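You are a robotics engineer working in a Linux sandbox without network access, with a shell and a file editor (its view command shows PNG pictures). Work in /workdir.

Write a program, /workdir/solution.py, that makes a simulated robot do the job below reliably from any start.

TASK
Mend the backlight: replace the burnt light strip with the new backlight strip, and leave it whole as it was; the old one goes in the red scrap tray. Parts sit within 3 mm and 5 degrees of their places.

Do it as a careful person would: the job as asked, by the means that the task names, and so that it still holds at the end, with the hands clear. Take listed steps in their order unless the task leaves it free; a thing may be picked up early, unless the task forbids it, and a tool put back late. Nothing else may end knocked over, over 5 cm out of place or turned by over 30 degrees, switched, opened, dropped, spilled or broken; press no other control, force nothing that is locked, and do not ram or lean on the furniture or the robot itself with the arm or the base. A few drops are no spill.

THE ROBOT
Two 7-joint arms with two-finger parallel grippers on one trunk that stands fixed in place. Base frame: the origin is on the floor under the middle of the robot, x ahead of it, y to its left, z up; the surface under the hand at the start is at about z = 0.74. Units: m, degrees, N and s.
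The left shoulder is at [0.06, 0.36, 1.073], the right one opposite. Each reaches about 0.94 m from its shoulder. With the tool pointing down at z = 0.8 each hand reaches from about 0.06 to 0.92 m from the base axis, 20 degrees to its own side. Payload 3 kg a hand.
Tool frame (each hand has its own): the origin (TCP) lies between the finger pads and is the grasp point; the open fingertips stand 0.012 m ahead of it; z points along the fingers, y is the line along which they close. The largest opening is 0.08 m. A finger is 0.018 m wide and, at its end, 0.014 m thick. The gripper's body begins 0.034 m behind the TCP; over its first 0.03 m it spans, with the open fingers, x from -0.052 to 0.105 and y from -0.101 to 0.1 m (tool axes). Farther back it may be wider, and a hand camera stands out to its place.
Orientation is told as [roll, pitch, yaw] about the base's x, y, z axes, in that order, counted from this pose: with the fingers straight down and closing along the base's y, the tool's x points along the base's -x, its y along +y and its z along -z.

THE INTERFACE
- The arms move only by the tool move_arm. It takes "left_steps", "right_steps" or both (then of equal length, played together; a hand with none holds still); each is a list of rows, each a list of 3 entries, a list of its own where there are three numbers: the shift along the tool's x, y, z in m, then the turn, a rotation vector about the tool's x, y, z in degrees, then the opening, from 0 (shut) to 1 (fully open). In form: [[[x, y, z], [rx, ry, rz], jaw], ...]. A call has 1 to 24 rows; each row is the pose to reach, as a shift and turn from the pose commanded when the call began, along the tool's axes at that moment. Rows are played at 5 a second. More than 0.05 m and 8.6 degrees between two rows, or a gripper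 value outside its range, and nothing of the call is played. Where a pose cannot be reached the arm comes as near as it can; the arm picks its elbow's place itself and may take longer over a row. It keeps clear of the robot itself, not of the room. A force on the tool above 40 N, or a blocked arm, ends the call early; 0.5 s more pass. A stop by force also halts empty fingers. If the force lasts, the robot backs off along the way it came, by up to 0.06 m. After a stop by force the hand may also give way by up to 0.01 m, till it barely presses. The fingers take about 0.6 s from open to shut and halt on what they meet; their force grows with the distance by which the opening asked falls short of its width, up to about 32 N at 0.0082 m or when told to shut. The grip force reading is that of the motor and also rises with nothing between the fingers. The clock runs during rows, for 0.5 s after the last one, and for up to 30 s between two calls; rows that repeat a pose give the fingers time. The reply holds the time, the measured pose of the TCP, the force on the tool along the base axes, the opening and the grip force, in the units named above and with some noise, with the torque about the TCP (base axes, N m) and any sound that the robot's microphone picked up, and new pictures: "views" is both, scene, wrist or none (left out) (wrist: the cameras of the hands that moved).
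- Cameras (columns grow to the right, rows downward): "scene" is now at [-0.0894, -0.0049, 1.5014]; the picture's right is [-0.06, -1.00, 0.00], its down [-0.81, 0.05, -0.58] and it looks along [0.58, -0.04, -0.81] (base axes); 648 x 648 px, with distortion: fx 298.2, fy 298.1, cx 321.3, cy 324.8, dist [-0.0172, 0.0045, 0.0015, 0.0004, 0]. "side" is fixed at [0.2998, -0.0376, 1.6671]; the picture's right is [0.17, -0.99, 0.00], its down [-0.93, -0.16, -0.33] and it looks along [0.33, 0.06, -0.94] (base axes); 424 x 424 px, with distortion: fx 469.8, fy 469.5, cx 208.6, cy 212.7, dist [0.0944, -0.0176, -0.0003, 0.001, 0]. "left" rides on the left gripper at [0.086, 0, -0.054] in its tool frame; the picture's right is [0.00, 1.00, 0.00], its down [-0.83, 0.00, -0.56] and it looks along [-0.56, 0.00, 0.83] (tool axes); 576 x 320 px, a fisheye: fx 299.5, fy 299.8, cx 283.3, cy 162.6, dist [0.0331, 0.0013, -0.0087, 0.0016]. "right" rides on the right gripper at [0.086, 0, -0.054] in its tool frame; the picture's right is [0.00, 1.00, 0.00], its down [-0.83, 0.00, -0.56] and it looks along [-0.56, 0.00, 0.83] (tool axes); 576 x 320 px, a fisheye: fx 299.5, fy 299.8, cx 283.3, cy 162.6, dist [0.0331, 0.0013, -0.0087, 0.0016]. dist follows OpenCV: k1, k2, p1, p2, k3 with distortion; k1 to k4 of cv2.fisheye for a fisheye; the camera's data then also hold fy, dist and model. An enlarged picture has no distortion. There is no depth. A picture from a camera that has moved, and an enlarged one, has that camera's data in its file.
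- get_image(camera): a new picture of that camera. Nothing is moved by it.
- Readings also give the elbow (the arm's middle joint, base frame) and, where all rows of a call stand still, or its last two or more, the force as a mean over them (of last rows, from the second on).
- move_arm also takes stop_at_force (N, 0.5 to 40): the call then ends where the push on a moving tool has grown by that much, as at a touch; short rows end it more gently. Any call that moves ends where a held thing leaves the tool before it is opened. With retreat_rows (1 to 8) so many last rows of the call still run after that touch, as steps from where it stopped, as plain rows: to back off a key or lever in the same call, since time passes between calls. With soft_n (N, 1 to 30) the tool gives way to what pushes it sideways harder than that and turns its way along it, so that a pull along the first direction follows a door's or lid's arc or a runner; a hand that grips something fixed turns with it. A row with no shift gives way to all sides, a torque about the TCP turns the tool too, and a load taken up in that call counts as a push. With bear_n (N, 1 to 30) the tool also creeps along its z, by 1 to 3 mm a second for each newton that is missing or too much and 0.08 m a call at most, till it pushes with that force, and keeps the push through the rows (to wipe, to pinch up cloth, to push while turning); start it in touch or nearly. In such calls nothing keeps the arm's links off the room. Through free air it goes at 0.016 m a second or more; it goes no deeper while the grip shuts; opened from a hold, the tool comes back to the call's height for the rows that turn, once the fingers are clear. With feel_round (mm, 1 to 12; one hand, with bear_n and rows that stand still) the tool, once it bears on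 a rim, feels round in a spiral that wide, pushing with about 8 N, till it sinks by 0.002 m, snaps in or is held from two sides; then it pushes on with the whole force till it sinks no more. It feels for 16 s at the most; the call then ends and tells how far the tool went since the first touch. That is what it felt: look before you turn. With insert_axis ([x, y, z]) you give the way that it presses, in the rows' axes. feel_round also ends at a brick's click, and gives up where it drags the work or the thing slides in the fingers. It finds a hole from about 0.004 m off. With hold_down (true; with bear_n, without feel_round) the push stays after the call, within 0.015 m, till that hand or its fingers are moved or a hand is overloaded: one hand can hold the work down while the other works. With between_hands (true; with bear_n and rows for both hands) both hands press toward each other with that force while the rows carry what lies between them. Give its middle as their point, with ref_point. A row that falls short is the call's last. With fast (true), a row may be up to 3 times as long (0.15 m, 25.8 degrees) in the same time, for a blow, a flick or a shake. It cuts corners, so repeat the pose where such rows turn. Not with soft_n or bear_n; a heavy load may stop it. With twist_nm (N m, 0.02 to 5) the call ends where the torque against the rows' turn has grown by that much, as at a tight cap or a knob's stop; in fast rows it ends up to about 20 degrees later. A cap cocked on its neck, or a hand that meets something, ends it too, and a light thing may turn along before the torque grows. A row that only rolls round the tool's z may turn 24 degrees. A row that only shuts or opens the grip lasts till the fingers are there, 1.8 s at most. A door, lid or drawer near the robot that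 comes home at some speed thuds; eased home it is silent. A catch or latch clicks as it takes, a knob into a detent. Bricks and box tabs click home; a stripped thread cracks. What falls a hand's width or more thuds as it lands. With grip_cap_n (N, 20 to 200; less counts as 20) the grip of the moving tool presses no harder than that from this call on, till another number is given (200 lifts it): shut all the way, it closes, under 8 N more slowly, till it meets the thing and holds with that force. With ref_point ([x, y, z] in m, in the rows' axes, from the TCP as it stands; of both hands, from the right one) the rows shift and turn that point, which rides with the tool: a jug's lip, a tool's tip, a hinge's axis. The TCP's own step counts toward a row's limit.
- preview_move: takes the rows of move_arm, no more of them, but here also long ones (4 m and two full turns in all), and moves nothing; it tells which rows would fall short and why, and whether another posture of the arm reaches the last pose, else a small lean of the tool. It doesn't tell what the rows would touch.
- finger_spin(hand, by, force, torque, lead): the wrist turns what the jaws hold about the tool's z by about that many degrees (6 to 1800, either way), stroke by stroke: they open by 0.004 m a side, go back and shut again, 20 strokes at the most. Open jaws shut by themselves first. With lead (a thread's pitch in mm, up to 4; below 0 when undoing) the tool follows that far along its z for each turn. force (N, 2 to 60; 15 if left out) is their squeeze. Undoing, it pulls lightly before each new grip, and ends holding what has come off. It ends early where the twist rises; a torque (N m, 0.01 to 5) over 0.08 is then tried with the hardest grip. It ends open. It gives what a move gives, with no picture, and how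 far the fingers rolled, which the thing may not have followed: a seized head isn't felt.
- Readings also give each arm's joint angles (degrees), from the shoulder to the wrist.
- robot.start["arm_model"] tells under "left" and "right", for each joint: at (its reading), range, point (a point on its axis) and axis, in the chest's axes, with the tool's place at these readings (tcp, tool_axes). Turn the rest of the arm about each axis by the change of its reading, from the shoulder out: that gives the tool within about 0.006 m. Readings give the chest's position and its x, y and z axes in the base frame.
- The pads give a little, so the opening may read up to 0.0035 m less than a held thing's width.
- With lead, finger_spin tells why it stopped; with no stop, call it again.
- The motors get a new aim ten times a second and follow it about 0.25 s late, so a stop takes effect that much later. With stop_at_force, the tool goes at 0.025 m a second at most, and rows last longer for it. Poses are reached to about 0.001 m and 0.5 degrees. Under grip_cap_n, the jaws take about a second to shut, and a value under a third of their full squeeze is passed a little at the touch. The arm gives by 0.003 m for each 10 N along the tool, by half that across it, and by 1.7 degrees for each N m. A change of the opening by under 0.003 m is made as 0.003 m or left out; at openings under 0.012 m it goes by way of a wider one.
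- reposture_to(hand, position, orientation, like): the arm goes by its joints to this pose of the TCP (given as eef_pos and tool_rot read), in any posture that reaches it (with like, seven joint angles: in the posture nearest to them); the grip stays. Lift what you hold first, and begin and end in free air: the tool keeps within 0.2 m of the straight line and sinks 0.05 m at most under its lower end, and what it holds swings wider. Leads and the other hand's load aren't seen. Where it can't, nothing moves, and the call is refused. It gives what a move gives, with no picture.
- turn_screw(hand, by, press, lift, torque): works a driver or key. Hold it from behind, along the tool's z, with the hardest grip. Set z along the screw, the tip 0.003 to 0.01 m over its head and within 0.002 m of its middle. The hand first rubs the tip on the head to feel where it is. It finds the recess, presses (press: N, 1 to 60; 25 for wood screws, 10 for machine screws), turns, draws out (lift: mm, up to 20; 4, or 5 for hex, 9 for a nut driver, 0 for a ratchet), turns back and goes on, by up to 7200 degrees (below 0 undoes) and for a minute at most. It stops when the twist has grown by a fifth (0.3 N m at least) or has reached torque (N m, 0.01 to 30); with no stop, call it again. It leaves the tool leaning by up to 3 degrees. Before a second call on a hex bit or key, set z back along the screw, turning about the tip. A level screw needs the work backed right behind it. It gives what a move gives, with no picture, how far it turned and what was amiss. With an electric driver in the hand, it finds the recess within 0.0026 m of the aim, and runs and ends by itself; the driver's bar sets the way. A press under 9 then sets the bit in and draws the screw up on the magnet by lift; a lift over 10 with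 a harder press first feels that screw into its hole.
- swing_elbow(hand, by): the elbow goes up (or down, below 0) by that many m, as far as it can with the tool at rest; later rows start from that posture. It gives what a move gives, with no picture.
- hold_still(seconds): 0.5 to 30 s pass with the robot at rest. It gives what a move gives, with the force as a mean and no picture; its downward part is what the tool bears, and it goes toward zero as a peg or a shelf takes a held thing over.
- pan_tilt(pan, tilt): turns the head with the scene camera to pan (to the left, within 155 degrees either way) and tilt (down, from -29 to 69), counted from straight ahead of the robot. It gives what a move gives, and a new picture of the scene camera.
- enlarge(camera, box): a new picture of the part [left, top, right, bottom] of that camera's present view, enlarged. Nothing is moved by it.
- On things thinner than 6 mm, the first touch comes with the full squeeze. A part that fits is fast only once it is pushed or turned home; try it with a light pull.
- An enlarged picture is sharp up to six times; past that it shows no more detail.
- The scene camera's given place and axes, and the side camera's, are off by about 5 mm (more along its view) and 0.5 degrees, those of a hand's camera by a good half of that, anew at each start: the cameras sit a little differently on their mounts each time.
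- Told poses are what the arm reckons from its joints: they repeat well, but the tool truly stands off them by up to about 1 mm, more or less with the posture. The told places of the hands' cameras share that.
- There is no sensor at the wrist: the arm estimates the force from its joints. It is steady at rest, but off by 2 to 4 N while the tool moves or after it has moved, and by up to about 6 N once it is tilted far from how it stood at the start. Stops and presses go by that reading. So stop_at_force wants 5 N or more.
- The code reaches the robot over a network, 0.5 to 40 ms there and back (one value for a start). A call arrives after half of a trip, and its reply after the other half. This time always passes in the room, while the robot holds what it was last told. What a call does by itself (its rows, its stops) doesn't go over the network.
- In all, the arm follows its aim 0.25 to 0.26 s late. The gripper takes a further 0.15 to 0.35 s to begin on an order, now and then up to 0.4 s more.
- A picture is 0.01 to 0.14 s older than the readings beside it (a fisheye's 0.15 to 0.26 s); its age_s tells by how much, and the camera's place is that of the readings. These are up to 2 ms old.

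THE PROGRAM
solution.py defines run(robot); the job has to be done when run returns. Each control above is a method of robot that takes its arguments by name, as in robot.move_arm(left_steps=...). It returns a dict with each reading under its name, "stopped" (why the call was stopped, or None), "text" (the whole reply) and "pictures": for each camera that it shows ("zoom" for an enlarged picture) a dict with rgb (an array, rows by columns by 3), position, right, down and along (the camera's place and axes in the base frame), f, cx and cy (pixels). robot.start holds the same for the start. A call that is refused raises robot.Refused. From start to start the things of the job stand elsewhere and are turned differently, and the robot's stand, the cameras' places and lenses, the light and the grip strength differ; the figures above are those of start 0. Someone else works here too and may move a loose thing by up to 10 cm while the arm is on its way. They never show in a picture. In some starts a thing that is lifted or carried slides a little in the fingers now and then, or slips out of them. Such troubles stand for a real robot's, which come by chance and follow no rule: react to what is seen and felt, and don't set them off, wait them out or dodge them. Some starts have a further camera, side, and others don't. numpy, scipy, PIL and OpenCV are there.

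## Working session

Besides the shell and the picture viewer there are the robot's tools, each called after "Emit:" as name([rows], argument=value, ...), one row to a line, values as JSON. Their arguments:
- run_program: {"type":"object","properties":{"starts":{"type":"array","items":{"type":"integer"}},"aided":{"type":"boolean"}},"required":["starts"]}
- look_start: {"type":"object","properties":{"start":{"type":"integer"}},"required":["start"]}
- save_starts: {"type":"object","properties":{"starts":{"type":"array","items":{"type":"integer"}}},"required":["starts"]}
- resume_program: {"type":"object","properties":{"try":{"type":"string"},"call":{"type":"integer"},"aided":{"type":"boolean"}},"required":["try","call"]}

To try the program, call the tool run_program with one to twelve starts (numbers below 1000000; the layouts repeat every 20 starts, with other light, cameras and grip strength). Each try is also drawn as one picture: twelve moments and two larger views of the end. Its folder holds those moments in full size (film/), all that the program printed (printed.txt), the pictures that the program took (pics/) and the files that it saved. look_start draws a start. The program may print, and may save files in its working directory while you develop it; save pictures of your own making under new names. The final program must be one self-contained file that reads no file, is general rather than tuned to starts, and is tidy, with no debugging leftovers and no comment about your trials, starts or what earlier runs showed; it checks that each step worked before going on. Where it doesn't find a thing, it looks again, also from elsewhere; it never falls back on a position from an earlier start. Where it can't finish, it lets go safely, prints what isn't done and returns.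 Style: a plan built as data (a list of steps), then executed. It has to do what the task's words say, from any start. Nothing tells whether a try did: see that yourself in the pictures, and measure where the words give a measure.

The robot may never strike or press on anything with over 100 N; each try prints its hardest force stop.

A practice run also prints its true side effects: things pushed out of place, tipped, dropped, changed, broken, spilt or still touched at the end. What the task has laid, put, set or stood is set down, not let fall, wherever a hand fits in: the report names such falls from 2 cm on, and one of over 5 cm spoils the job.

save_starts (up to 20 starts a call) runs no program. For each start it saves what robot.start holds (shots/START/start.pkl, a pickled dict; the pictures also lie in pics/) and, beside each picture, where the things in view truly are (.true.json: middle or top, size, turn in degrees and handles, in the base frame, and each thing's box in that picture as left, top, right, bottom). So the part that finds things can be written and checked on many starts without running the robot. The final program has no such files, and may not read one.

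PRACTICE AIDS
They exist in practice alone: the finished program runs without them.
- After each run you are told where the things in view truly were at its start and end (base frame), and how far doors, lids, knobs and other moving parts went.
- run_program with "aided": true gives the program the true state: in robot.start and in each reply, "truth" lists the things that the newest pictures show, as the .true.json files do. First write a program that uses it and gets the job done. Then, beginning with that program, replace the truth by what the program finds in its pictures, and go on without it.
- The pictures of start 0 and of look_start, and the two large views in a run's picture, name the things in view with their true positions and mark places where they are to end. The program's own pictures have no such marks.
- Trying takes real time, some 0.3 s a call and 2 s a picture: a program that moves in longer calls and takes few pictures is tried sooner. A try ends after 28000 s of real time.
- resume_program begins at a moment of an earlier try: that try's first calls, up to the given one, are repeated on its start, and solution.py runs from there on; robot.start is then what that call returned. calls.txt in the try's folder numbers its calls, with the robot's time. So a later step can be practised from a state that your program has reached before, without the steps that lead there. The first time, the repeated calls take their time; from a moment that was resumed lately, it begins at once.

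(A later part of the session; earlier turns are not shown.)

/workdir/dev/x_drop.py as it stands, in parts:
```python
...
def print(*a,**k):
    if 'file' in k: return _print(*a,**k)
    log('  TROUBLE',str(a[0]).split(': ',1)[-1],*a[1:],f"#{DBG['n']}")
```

```bash
cd /workdir; cat tr.py; cat > dev/t20.py <<'E'
# force at grip vs after lift, for each pick
import glob,re,ast,sys,numpy as np
for d in sorted(glob.glob('runs/026_*')+glob.glob('runs/025_start11')):
    rows=[]
    for l in open(d+'/trace.txt'):
        m=re.findall(r"\('([lr])', (\[.*?\]), (\[.*?\]), (\[.*?\]), ([-\d.e]+)\)",l)
        rows.append((int(l.split()[0]),{s:(ast.literal_eval(p),ast.literal_eval(f),float(w)) for s,p,r,f,w in m}))
    out=[]
    for i in range(3,len(rows)-3):
        for s in 'lr':
            a,b,c=rows[i-1][1][s],rows[i][1][s],rows[i+1][1][s]
            if a[2]>.02 and .002<b[2]<.019 and c[0][2]-b[0][2]>.012:
                out.append(f"#{rows[i][0]} w{b[2]*1e3:.0f} dz{(c[0][2]-b[0][2])*1e3:.0f} F{rows[i-3][1][s][1][2]:.1f},{b[1][2]:.1f}>{c[1][2]:.1f}")
    print(d,' | '.join(out))
E
python dev/t20.py
```

```text
import sys,re,glob
r,_,st=sys.argv[1].partition(":"); d=glob.glob(f"runs/{int(r):03d}_start{st or chr(42)}")[0]; a,b=int(sys.argv[2]),int(sys.argv[3]); side=sys.argv[4] if len(sys.argv)>4 else 'lr'
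for l in open(d+'/trace.txt'):
    m=re.match(r"(\d+) ([\d.]+) (\w+) (\('l'.*?\)) (\('r'.*?\))(.*)",l)
    if not m or not a<=int(m[1])<=b: continue
    out=f'{m[1]} {m[2]} {m[3][:4]}'
    for g in (m[4],m[5]):
        s,p,r,f,w=eval(g)
        if s in side: out+=f" {s.upper()} {p[0]*1e3:.1f} {p[1]*1e3:.1f} {p[2]*1e3:.1f} [{r[0]} {r[1]} {r[2]}] F{f[0]:.0f},{f[1]:.0f},{f[2]:.0f} w{w*1e3:.1f}"
    t=m[6].strip(); t=t.replace('the force on the tool changed by as much as was asked','TOUCH').replace('; the commanded pose now lies on the row\'s line, as far along as the tool got','')
    print(out,t[:90])
runs/025_start11 #237 w4 dz22 F0.5,-0.2>-1.0 | #249 w3 dz16 F-0.7,0.6>-2.3
runs/026_start16 #105 w12 dz19 F2.1,3.1>0.7 | #256 w12 dz19 F1.2,1.9>1.7 | #276 w4 dz22 F3.6,-0.7>-0.8 | #431 w16 dz39 F-1.5,-2.0>-1.0 | #455 w16 dz20 F-1.6,-1.1>-1.5 | #482 w16 dz39 F-0.8,-0.2>0.0 | #578 w12 dz48 F-0.9,-0.7>-1.9 | #609 w4 dz49 F2.0,2.1>1.6 | #633 w12 dz49 F-0.8,2.3>1.7 | #682 w12 dz48 F1.7,1.7>2.1 | #714 w12 dz39 F-3.0,-0.3>-0.6 | #731 w12 dz20 F-2.6,-0.4>-2.1 | #755 w12 dz49 F-2.6,-1.0>-2.0 | #792 w12 dz49 F1.9,0.3>2.1
runs/026_start17 
runs/026_start18 #93 w12 dz19 F-0.6,0.9>-0.5 | #238 w12 dz19 F0.2,2.5>-0.9 | #305 w4 dz22 F0.3,0.7>-2.2 | #369 w12 dz20 F0.9,1.8>-0.1 | #475 w16 dz40 F0.3,1.9>0.7 | #501 w16 dz39 F2.1,1.2>1.6 | #520 w16 dz20 F2.6,2.0>0.7 | #598 w11 dz20 F-0.1,1.4>-6.4
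runs/026_start19 #208 w12 dz20 F0.5,0.5>-0.6 | #271 w12 dz20 F1.0,-0.3>0.1 | #291 w4 dz22 F0.0,0.4>-2.5 | #480 w16 dz40 F-2.9,-1.3>-4.0 | #506 w16 dz39 F-1.6,-1.6>-2.0 | #529 w16 dz20 F-0.5,-0.7>-1.3 | #553 w16 dz39 F-0.5,-1.7>-1.7 | #711 w4 dz49 F0.4,1.7>-0.4 | #775 w12 dz49 F0.9,1.6>-0.5
runs/026_start20 #230 w12 dz20 F-2.6,-2.3>-2.9 | #294 w3 dz22 F0.7,0.7>-1.6 | #310 w3 dz20 F-1.3,-1.0>-2.7 | #390 w12 dz20 F-0.2,-0.4>-0.6 | #458 w16 dz40 F-0.1,0.4>-0.6 | #484 w16 dz39 F-0.5,0.0>-1.1 | #505 w16 dz20 F-0.4,-0.3>-0.7
runs/026_start8 #100 w12 dz20 F0.3,0.7>0.2 | #242 w12 dz20 F0.3,0.9>0.5 | #300 w12 dz19 F0.8,1.2>-0.2 | #320 w4 dz22 F1.0,3.0>-1.2 | #388 w12 dz20 F0.0,2.2>1.0 | #456 w16 dz41 F0.2,3.6>-1.5 | #482 w16 dz40 F0.9,4.0>-0.2 | #517 w12 dz48 F1.4,2.2>1.8 | #534 w12 dz20 F0.8,1.0>-0.3 | #558 w12 dz48 F-0.2,1.4>0.0 | #588 w12 dz49 F0.4,2.0>-1.0 | #606 w12 dz20 F1.2,0.4>-1.3 | #630 w12 dz49 F0.0,1.0>-0.6 | #662 w4 dz49 F0.8,1.9>1.4 | #686 w12 dz49 F1.8,1.1>-1.4 | #715 w12 dz49 F1.8,1.3>0.5 | #803 w12 dz49 F0.6,1.0>1.8 | #856 w12 dz49 F2.4,2.2>-1.3 | #891 w12 dz50 F3.6,0.3>0.6
```

```bash
cd /workdir; python lg.py 26 | cut -c1-2600
```

```text
##### runs/026_start16
 | surve  | calib r | calib l | find_  | -rrb <DROP across 0.74 [-117, -373, 48] -6 #90 > <G [([-105,-346,-1],-15)])> <TRUE [-104, -346, -1] h 12 yaw -15.0 tilt 0 > | -lrb <#149 40Nr> | -nrb | -frb <DROP across 0.96 [-182, -30, 58] 0 #241 > <G [([-180,-29,0],0)])> <TRUE [-180, -29, -1] h 12 yaw -90.0 tilt 0 > <#255 40Nr> | -d | find_  <ROW 0 > | -lsp | -rsp <DROP across 0.49 [-65, -162, 49] 0 #367 > <G [([-56,-142,4],0)> <TRUE [-49, -128, 10] h 15 yaw -90.0 tilt 0 > <is not between fingers. #382 > <G [([-47,-128,11],0)])> <TRUE [-47, -127, 10] h 15 yaw -89.0 tilt 0 > <is not between fingers. #398 > <G [([-47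,-128,11],0)])> <TRUE [-47, -127, 10] h 15 yaw -89.0 tilt 0 > <is not between fingers. #414 > <GAVE UP take off the > | give_  | scrap bs <DROP up 0.26 [4, 0, 49] 1 #433 > <G [([4,-1,9],1)> <TRUE [4, 0, 8] h 10 yaw -89.0 tilt 0 > | +ns t0.2 | +rsp <G [([-49,-128,11],0)])> <TRUE [-49, -127, 10] h 15 yaw -89.0 tilt 0 > <is not between fingers. #509 > <G [([-51,-127,11],0)])> <TRUE [-50, -127, 10] h 15 yaw -89.0 tilt 0 > <is not between fingers. #526 > <G [([-51,-128,11],0)])> <TRUE [-51, -127, 10] h 15 yaw -90.0 tilt 0 > <is not between fingers. #543 > <G [([-52,-127,11],0)])> <TRUE [-52, -127, 10] h 15 yaw -90.0 tilt 0 > <is not between fingers. #560 > <GAVE UP put in the > | give_  | +lsp t2.6 | +d t0.1 | +frb <DROP across 0.93 [79, 0, 49] 1 #638 > <G [([64,23,36],0)> <TRUE [64, -2, 28] h 12 yaw -90.0 tilt 0 > <there is no room for . #648 > <G [([63,26,36],0)])> <TRUE [64, -2, 28] h 12 yaw -90.0 tilt 0 > <there is no room for . #657 > <G [([64,27,36],0)> <TRUE [64, -2, 28] h 12 yaw -90.0 tilt 0 > <there is no room for . #666 > <GAVE UP put in the > | give_  | +nrb t1.6 | +lrb <DROP up 0.30 [-144, 91, 39] 0 #716 > <G [([-144,90,-1],0)])> <TRUE [-144, 91, -1] h 12 yaw 180.0 tilt 0 > t1.7 | +rrb t1.7 | finis  END 1108.4
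##### runs/026_start17
 | surve  | calib r | calib l | find_  | -rrb <DROP across 0.91 [-124, -390, 48] 0 #81 > <#83 out of reach> <right arm cannot reach. #83 > <#85 out of reach> <right arm cannot reach. #85 > <#87 out of reach> <right arm cannot reach. #87 > <GAVE UP take off the > | give_  <#89 out of reach> <right arm cannot reach. #89 > <#91 out of reach> <right arm cannot reach. #91 > <#93 out of reach> <right arm cannot reach. #93 > <#95 out of reach> <right arm cannot reach. #95 > | -lrb <#96 out of reach> <right arm cannot reach. #96 > <#98 out of reach> <right arm cannot reach. #98 > <#100 out of reach> <right arm cannot reach. #100 > <#102 out of reach> <right arm cannot reach. #102 > <GAVE UP take off the > | give_  <#104 out of reach> <right arm cannot reach. #104 > <#106 out of reach> <right arm cannot reach. #106 > <#108 out of reach> <right arm cannot reach. #108 > <#110 out of reach> <right arm cannot reach. #110 > | -nrb <#111 out of reach> <right arm cannot reach. #111 > <#113 out of reach> <right arm cannot reach. #113 > <#115 out of reach> <right arm cannot reach. #115 > <#117 out of reach> <right arm cannot reach. #117 > <GAVE UP take off the > | give_  <#119 out of reach> <right arm cannot reach. #119 > <#121 out of reach> <right arm cannot reach. #121 > <#123 out of reach> <right arm cannot reach. #123 > <#125 out of reach> <right arm cannot reach. #125 > | -frb <#126 out of reach> <right arm cannot reach. #126 > <#128 out of reach> <right arm cannot reach. #128 > <#130 out of reach> <right arm cannot reach. #130 > <#132 out of reach> <right arm cannot reach. #132 > <GAVE UP take off the > | give_  <#134 out of reach> <right arm cannot reach. #134 > <#136 out of reach> <right arm cannot reach. #136 > <#138 out of reach> <right arm cannot reach. #138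 > <#140 out of reach> <right arm cannot reach. #140 > | -d <#141 out of reach> <right arm cannot reach. #141 > <#143 out of reach> <right arm cannot reach. #143 > <#145 out of reach> <right arm cannot reach. #145 > <#147 out of reach> <right arm cannot reach. #147 > <GAVE UP take off diffuser > | give_  <#149 out of reach> <right arm cannot reach. #149 > <#151 out of reach> <right arm cannot reach. #151 > <#153 out of reach> <right arm cannot reach. #153 > <#155 out of reach> <right arm cannot reach. #155 > <GAVE UP let go > | give_  <#157 out of reach> <right arm cannot reach. #157 > <#159 out of reach> <right arm cannot reach. #159 > <#161 out of reach> <right arm cannot reach. #161 > <#163 out of reach> <right arm cannot reach. #163 > <Not done: take off diffuser; find ; take off ; take off ; scrap ; put
##### runs/026_start18
 | surve  | calib r | calib l | find_  | -rrb <DROP across 0.76 [-116, -373, 48] -6 #78 > <G [([-102,-347,0],-17)])> <TRUE [-103, -347, 0] h 12 yaw -17.0 tilt 0 > | -lrb <#139 40Nr> <DROP across 0.24 [-60, 126, 44] 52 #148 > | -nrb <DROP across 0.62 [-138, -123, 59] 0 #194 > <G [([-120,-79,0],0)])> <TRUE [-120, -79, 0] h 12 yaw -90.0 tilt 0 > <DRAG F=4 to [-138, -153, -1] > <had to be slid clear first. #209 > <G [([-133,-137,5],-1)])> <TRUE [-133, -130, 0] h 12 yaw -91.0 tilt 0 > <DRAG F=3 to [-138, -134, 3] > <had to be slid clear first. #224 > <G [([-141,-130,-1],-4)])> <TRUE [-142, -130, 0] h 12 yaw -94.0 tilt 0 > | -frb <#282 40Nl> | -d | find_  <ROW 0 > | -lsp <DROP across 0.59 [-145, 144, 49] 0 #354 > <G [([-116,130,0],0)])> <TRUE [-116, 130, 0] h 16 yaw -90.0 tilt 0 > | -rsp <DROP up 0.32 [-1, -26, 48] 1 #412 > <G [([0,-24,12],1)> <TRUE [-1, -27, 18] h 16 yaw -89.0 tilt 1 > <is not between fingers. #426 > <G [([1,-24,12],1)> <TRUE [0, -27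, 18] h 16 yaw -89.0 tilt 1 > <is not between fingers. #442 > <G [([1,-24,11],1)> <TRUE [0, -27, 18] h 16 yaw -89.0 tilt 2 > <is not between fingers. #458 > <GAVE UP take off the > | give_  | scrap bs | +ns <DROP across 0.69 [-2, 16, 48] 8 #506 > <G [([-12,54,27],22)> <TRUE [-11, 50, 4] h 51 yaw -69.0 tilt 9 > <pan cannot be measured. #550 > <G [([-25,221,9],88)> <TRUE [-25, 221, 10] h 10 yaw -2.0 tilt 0 > <DRAG F=2 to [-26, 233, 10] > <had to be slid clear first. #565 > <G [([-25,221,9],88)> <TRUE [-25, 221, 10] h 10 yaw -2.0 tilt 0 > <DRAG F=2 to [-26, 233, 10] > <had to be slid clear first. #581 > <GAVE UP put in the > | give_  | +rsp <G [([-78,32,11],1)> <TRUE [32, 29, 11] h 15 yaw -92.0 tilt 0 > <pan cannot be measured. #637 > <G [([0,-114,16],0)])> <TRUE [-112, -238, 18] h 17 yaw 86.0 tilt 88 > <is not where it was. #649 > <G [([0,-115,17],0)])> <TRUE [-112, -238, 18] h 17 yaw 86.0 tilt 88 > <is not where it was. #663 > <G [([1,-114,16],0)])> <TRUE [-112, -238, 18] h 17 yaw 86.0 tilt 88 > <is not where it was. #677 > <GAVE UP put in the > | give_  | +lsp <## MOVED backlight pan [ -68. -110. 19.] -73.0 > <#720 out of reach> <left arm cannot reach. #720 > <#723 out of reach> <left arm cannot reach. #723 > <#726 out of reach> <left arm cannot reach. #726 > <#729 out of reach> <left arm cannot reach. #729 > <GAVE UP put in the > | give_  | +d <pan cannot be measured. #761 > <pan cannot be measured. #790 > <pan cannot be measured. #819 > <pan cannot be measured. #848 > <GAVE UP put in diffuser > | give_  | +frb <pan cannot be measured. #877 > <pan cannot be measured. #906 > <pan cannot be measured. #935 > <pan ca
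##### runs/026_start19
 | surve  | calib r | calib l | find_  | -rrb <#85 40Nl> | -lrb | -nrb <DROP across 0.37 [-124, -87, 59] 0 #179 > <G [([-111,-54,0],-1)])> <TRUE [-111, -55, 0] h 12 yaw -90.0 tilt 0 > <DRAG F=5 to [-141, -150, 0] > <had to be slid clear first. #194 > <G [([-136,-132,0],-1)])> <TRUE [-136, -135, 0] h 12 yaw -91.0 tilt 0 > <#207 40Nr> | -frb <DROP down 0.85 [-182, -30, 43] 0 #256 > <G [([-182,-30,0],0)> <TRUE [-182, -31, 0] h 12 yaw -90.0 tilt 0 > | -d | find_  <ROW 0 > | -lsp <DROP up 0.49 [0, 76, 49] 0 #336 > <G [([0,74,11],0)> <TRUE [0, 77, 17] h 16 yaw -91.0 tilt 2 > <is not between fingers. #350 > <G [([0,75,12],0)> <TRUE [0, 77, 17] h 16 yaw -91.0 tilt 2 > <is not between fingers. #365 > <G [([0,74,12],0)> <TRUE [0, 77, 17] h 16 yaw -91.0 tilt 2 > <is not between fingers. #380 > <GAVE UP take off the > | give_  | -rsp <DROP up 0.42 [0, -27, 49] 0 #418 > <G [([-1,-41,11],0)])> <TRUE [1, -40, 8] h 17 yaw 97.0 tilt 90 > <is not between fingers. #432 > <G [([-4,-42,15],0)> <TRUE [-2, -40, 8] h 17 yaw 98.0 tilt 90 > <is not between fingers. #448 > <G [([-5,-42,16],0)> <TRUE [-3, -41, 8] h 17 yaw 91.0 tilt 90 > <is not between fingers. #463 > <GAVE UP take off the > | give_  | scrap bs | +ns <DROP down 0.52 [-4, -2, 28] -1 #514 > <G [([-5,-1,9],-1)> <TRUE [-4, -1, 8] h 10 yaw -91.0 tilt 0 > t-0.3 | +rsp <G [([-7,-52,15],0)])> <TRUE [-59, -26, 10] h 15 yaw -91.0 tilt 0 > <is not where it was. #578 > <G [([1,-28,11],0)> <TRUE [-59, -26, 10] h 15 yaw -91.0 tilt 0 > <is not where it was. #596 > <G [([-6,-22,11],-1)])> <TRUE [-59, -26, 10] h 15 yaw -91.0 tilt 0 > <is not where it was. #610 > <G [([-2,-39,16],0)])> <TRUE [-59, -26, 10] h 15 yaw -91.0 tilt 0 > <is not where it was. #622 > <GAVE UP put in the > | give_  | +lsp <G [([-1,68,11],0)])> <TRUE [53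, 75, 10] h 15 yaw -91.0 tilt 0 > <is not where it was. #636 > <G [([-1,73,11],0)> <TRUE [53, 75, 10] h 15 yaw -91.0 tilt 0 > <is not between fingers. #659 > <G [([2,72,11],0)> <TRUE [-55, 78, 10] h 15 yaw -92.0 tilt 0 > <is not where it was. #676 > <G [([-3,73,11],0)> <TRUE [-55, 78, 10] h 15 yaw -92.0 tilt 0 > <is not where it was. #693 > <GAVE UP put in the > | give_  | +d <DROP diffuser up 0.56 [39, -316, 48] 0 #713 > <G diffuser [([39,-316,0],0)> <TRUE diffuser [39, -316, 0] h 14 yaw -90.0 tilt 0 > <diffuser is not between fingers. #729 > <G diffuser [([-14,-335,-1],-1)])> <TRUE diffuser [-14, -336, 0] h 14 yaw -91.0 tilt 0 > <#744 40Nr> <DRAG F=1 to [3, -313, 0] > <diffuser had to be slid clear first. #744 > <G diffuser [([-14,-335,0],-1)])> <TRUE diffuser [-14, -336, 0] h 14 yaw -91.0 tilt 0 > <#760 40Nr
##### runs/026_start20
 | surve  | calib r | calib l | find_  | -rrb | -lrb <DROP across 0.44 [-95, 110, 48] 30 #141 > | -nrb <DROP across 0.40 [-131, -105, 59] 0 #186 > <G [([-122,-81,0],0)])> <TRUE [-121, -82, 0] h 12 yaw -89.0 tilt 0 > <DRAG F=3 to [-122, -166, -2] > <had to be slid clear first. #200 > <G [([-121,-147,-1],0)])> <TRUE [-121, -148, 0] h 12 yaw -90.0 tilt 0 > <DRAG F=2 to [-139, -148, 0] > <had to be slid clear first. #215 > <G [([-139,-144,0],2)> <TRUE [-138, -148, 0] h 12 yaw -88.0 tilt 0 > | -frb | -d <DROP diffuser up 0.34 [1, -2, 48] 0 #296 > <G diffuser [([0,-2,26],0)> <TRUE diffuser [0, -2, 27] h 14 yaw -90.0 tilt 0 > | find_  <ROW 0 > | -lsp <DROP across 0.43 [-115, 129, 49] 0 #361 > <G [([-77,114,4],0)])> <TRUE [-78, 113, 3] h 16 yaw -90.0 tilt 0 > <something is in way of gripping . #374 > <G [([-79,113,4],-90)> <TRUE [-78, 113, 3] h 16 yaw -90.0 tilt 0 > | -rsp | scrap bs | +ns <DROP across 0.87 [2, -2, 49] 0 #489 > <G [([3,16,8],8)> <TRUE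 [4, 14, 3] h 38 yaw -82.0 tilt 21 > <pan cannot be measured. #538 > <G [([-17,262,0],88)])> <TRUE [-18, 260, -1] h 10 yaw -2.0 tilt 0 > <there is no room for . #548 > <G [([-17,261,0],88)])> <TRUE [-18, 260, -1] h 10 yaw -2.0 tilt 0 > <there is no room for . #560 > <GAVE UP put in the > | give_  | +rsp <pan cannot be measured. #586 > <pan cannot be measured. #607 > <pan cannot be measured. #628 > <pan cannot be measured. #649 > <GAVE UP put in the > | give_  | +lsp <pan cannot be measured. #672 > <pan cannot be measured. #693 > <pan cannot be measured. #714 > <pan cannot be measured. #735 > <GAVE UP put in the > | give_  | +d <pan cannot be measured. #758 > <pan cannot be measured. #779 > <pan cannot be measured. #800 > <pan cannot be measured. #821 > <GAVE UP put in diffuser > | give_  | +frb <pan cannot be measured. #842 > <pan cannot be measured. #863 > <pan cannot be measured. #884 > <pan cannot be measured. #905 > <GAVE UP put in the > | give_  | +nrb <pan cannot be measured. #926 > <pan cannot be measured. #947 > <pan cannot be measured. #968 > <pan cannot be measured. #989 > <GAVE UP put in the > | give_  | +lrb <pan cannot be measured. #1012 > <pan cannot be measured. #1033 > <pan cannot be measured. #1054 > <pan cannot be measured. #1075 > <GAVE UP put in the > | give_  | +rrb <pan cannot be measured. #1098 > <pan cannot be measured. #1119 > <pan cannot be measured. #1140 > <pan cannot be measured. #1161 > <GAVE UP put in the > | give_  | finis  <pan cannot be measured. #1182 > <pan cannot be measured. #1203 > <pan cannot be measured. #1224 > <pan cannot be measured. #1245 > <GAVE UP look backlight over > 
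##### runs/026_start8
 | surve  | calib r | calib l | find_  | -rrb <DROP across 0.66 [-107, -356, 48] -13 #85 > <G [([-86,-316,0],-28)])> <TRUE [-87, -315, 0] h 12 yaw -28.0 tilt 0 > <#99 40Nr> | -lrb <#142 40Nr> | -nrb <#189 40Nl> <DROP across 0.47 [-131, -105, 58] 0 #198 > <G [([-118,-70,0],-1)])> <TRUE [-118, -70, 0] h 12 yaw -90.0 tilt 0 > <DRAG F=5 to [-118, -168, 0] > <had to be slid clear first. #213 > <G [([-117,-138,-1],-1)])> <TRUE [-118, -137, 0] h 12 yaw -90.0 tilt 0 > <DRAG F=2 to [-141, -137, -1] > <had to be slid clear first. #227 > <G [([-140,-107,6],1)> <TRUE [-139, -136, 0] h 12 yaw -89.0 tilt 0 > | -frb <DROP across 1.00 [-182, -30, 58] 0 #285 > <G [([-185,-30,-1],-1)])> <TRUE [-185, -28, 0] h 12 yaw -90.0 tilt 0 > <#299 40Nr> <#310 40Nr> | -d | find_  <ROW 0 > | -lsp <DROP down 0.54 [-182, 160, 44] 0 #373 > <G [([-182,162,0],0)])> <TRUE [-181, 162, 0] h 16 yaw -90.0 tilt 0 > <#398 40Nl> | -rsp | scrap bs | +ns t6.6 t1.9 | +rsp <DROP up 0.83 [-98, -229, 48] 0 #519 > <G [([-98,-229,0],0)])> <TRUE [-98, -228, 0] h 16 yaw -90.0 tilt 0 > <#544 40Nr> t1.0 | +lsp <DROP up 0.58 [-182, 159, 49] 0 #590 > <G [([-183,160,0],0)])> <TRUE [-182, 160, 0] h 16 yaw -89.0 tilt 0 > t3.6 | +d t0.1 | +frb t1.6 | +nrb t4.4 <#733 40Nr> <#742 40Nr> t4.1 <#751 40Nr> t9.7 t4.6 <does not go into its seat. #778 > <DROP across 0.99 [-78, -1, 49] 0 #808 > <G [([-81,-8,40],0)])> <TRUE [-81, -38, 29] h 25 yaw -90.0 tilt 3 > <is not between fingers. #823 > <G [([-80,-7,38],0)> <TRUE [-79, -38, 29] h 25 yaw -90.0 tilt 3 > <DRAG F=6 to [-55, -6, 37] > <had to be slid clear first. #838 > <GAVE UP put in the > | give_  | +lrb t1.4 | +rrb t1.9 | finis  END 1171.9
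```

```bash
cd /workdir; cp -r src src_v3; cat dev/t19.py | head -40; grep -m3 'out of reach' runs/026_start17/trace.txt | cut -c1-700; python tr.py 26:17 76 84 r
```

```text
import sys,re; sys.path.insert(0,'/workdir/dev')
from fv import *
res={}
for run in ['25:%d'%s for s in (0,2,4,5,8,10,13,15,16)]+['26:8','26:16']:
  F=fits(run)
  for l in open(rundir(run)+'/log.txt'):
    m=re.match(r'  part #\d+ f(\d+)',l)
    if not m: continue
    d=F[int(m[1])]; v=view_of(d)
    if v.eye[2]>.95 or d['support']<.5: continue
    g=group_of(d); e=Edges(v,g,d['result'],blockers_of(d)).match(1.5); good=(e.weights>.4)&(abs(e.misses(d['result']))<1)
    name=f"{g[0][0].boxes[0][1][1]*1e3:.0f}"
    res.setdefault(name,[]).append(f"{good[e.crosswise].sum()}/{e.crosswise.sum()}"+(f"({run} f{m[1]} {re.search(r'T.([^ ]*)',l)[1]})" if good[e.crosswise].mean()<.5 else ''))
for k,v in res.items(): print(k,' '.join(v))
83 157.7 move_arm ('l', [0.4779, 0.2803, 0.918], [0.2, -0.1, -90.3], [-1.5, -1.6, 0.3], 0.0) ('r', [0.3723, -0.4295, 0.8091], [-0.2, -1.0, 90.3], [0.1, -0.2, 0.5], 0.0) right hand out of reach, approached as far as the arm can: row 1 (row 1: the arm would meet the robot's body; short by 0.012 m and 0.0 degrees)
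85 160.0 move_arm ('l', [0.4779, 0.2803, 0.918], [0.2, -0.1, -90.3], [-1.5, -1.6, 0.3], 0.0) ('r', [0.3723, -0.4295, 0.8091], [-0.2, -1.0, 90.3], [0.2, -0.2, 0.5], 0.0) right hand out of reach, approached as far as the arm can: row 1 (row 1: the arm would meet the robot's body; short by 0.012 m and 0.0 degrees)
87 162.2 move_arm ('l', [0.4779, 0.2803, 0.918], [0.2, -0.1, -90.3], [-1.5, -1.6, 0.3], 0.0) ('r', [0.3723, -0.4295, 0.8091], [-0.2, -1.0, 90.3], [0.1, -0.2, 0.5], 0.0) right hand out of reach, approached as far as the arm can: row 1 (row 1: the arm would meet the robot's body; short by 0.012 m and 0.0 degrees)
76 147.6 repo R 495.8 -191.6 796.7 [0.1 0.0 -0.3] F-1,-1,1 w11.7 
77 149.3 move R 495.9 -192.1 810.2 [0.1 0.0 -0.3] F-0,-0,-1 w11.7 
78 150.5 hold R 495.9 -192.1 810.2 [0.1 0.0 -0.3] F-0,0,-1 w11.7 
79 150.5 get_ R 495.9 -192.1 810.2 [0.1 0.0 -0.3] F-0,0,-1 w11.7 taken
80 154.1 move R 372.3 -429.5 809.0 [-0.2 -1.0 90.4] F0,-0,0 w19.5 
81 155.4 move R 372.3 -429.5 809.1 [-0.2 -1.0 90.3] F0,-0,0 w0.0 
82 156.9 hold R 372.3 -429.5 809.1 [-0.2 -1.0 90.3] F0,-0,0 w0.0 
83 157.7 move R 372.3 -429.5 809.1 [-0.2 -1.0 90.3] F0,-0,0 w0.0 right hand out of reach, approached as far as the arm can: row 1 (row 1: the arm would mee
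84 159.2 hold R 372.3 -429.5 809.1 [-0.2 -1.0 90.3] F0,-0,0 w0.0 
```

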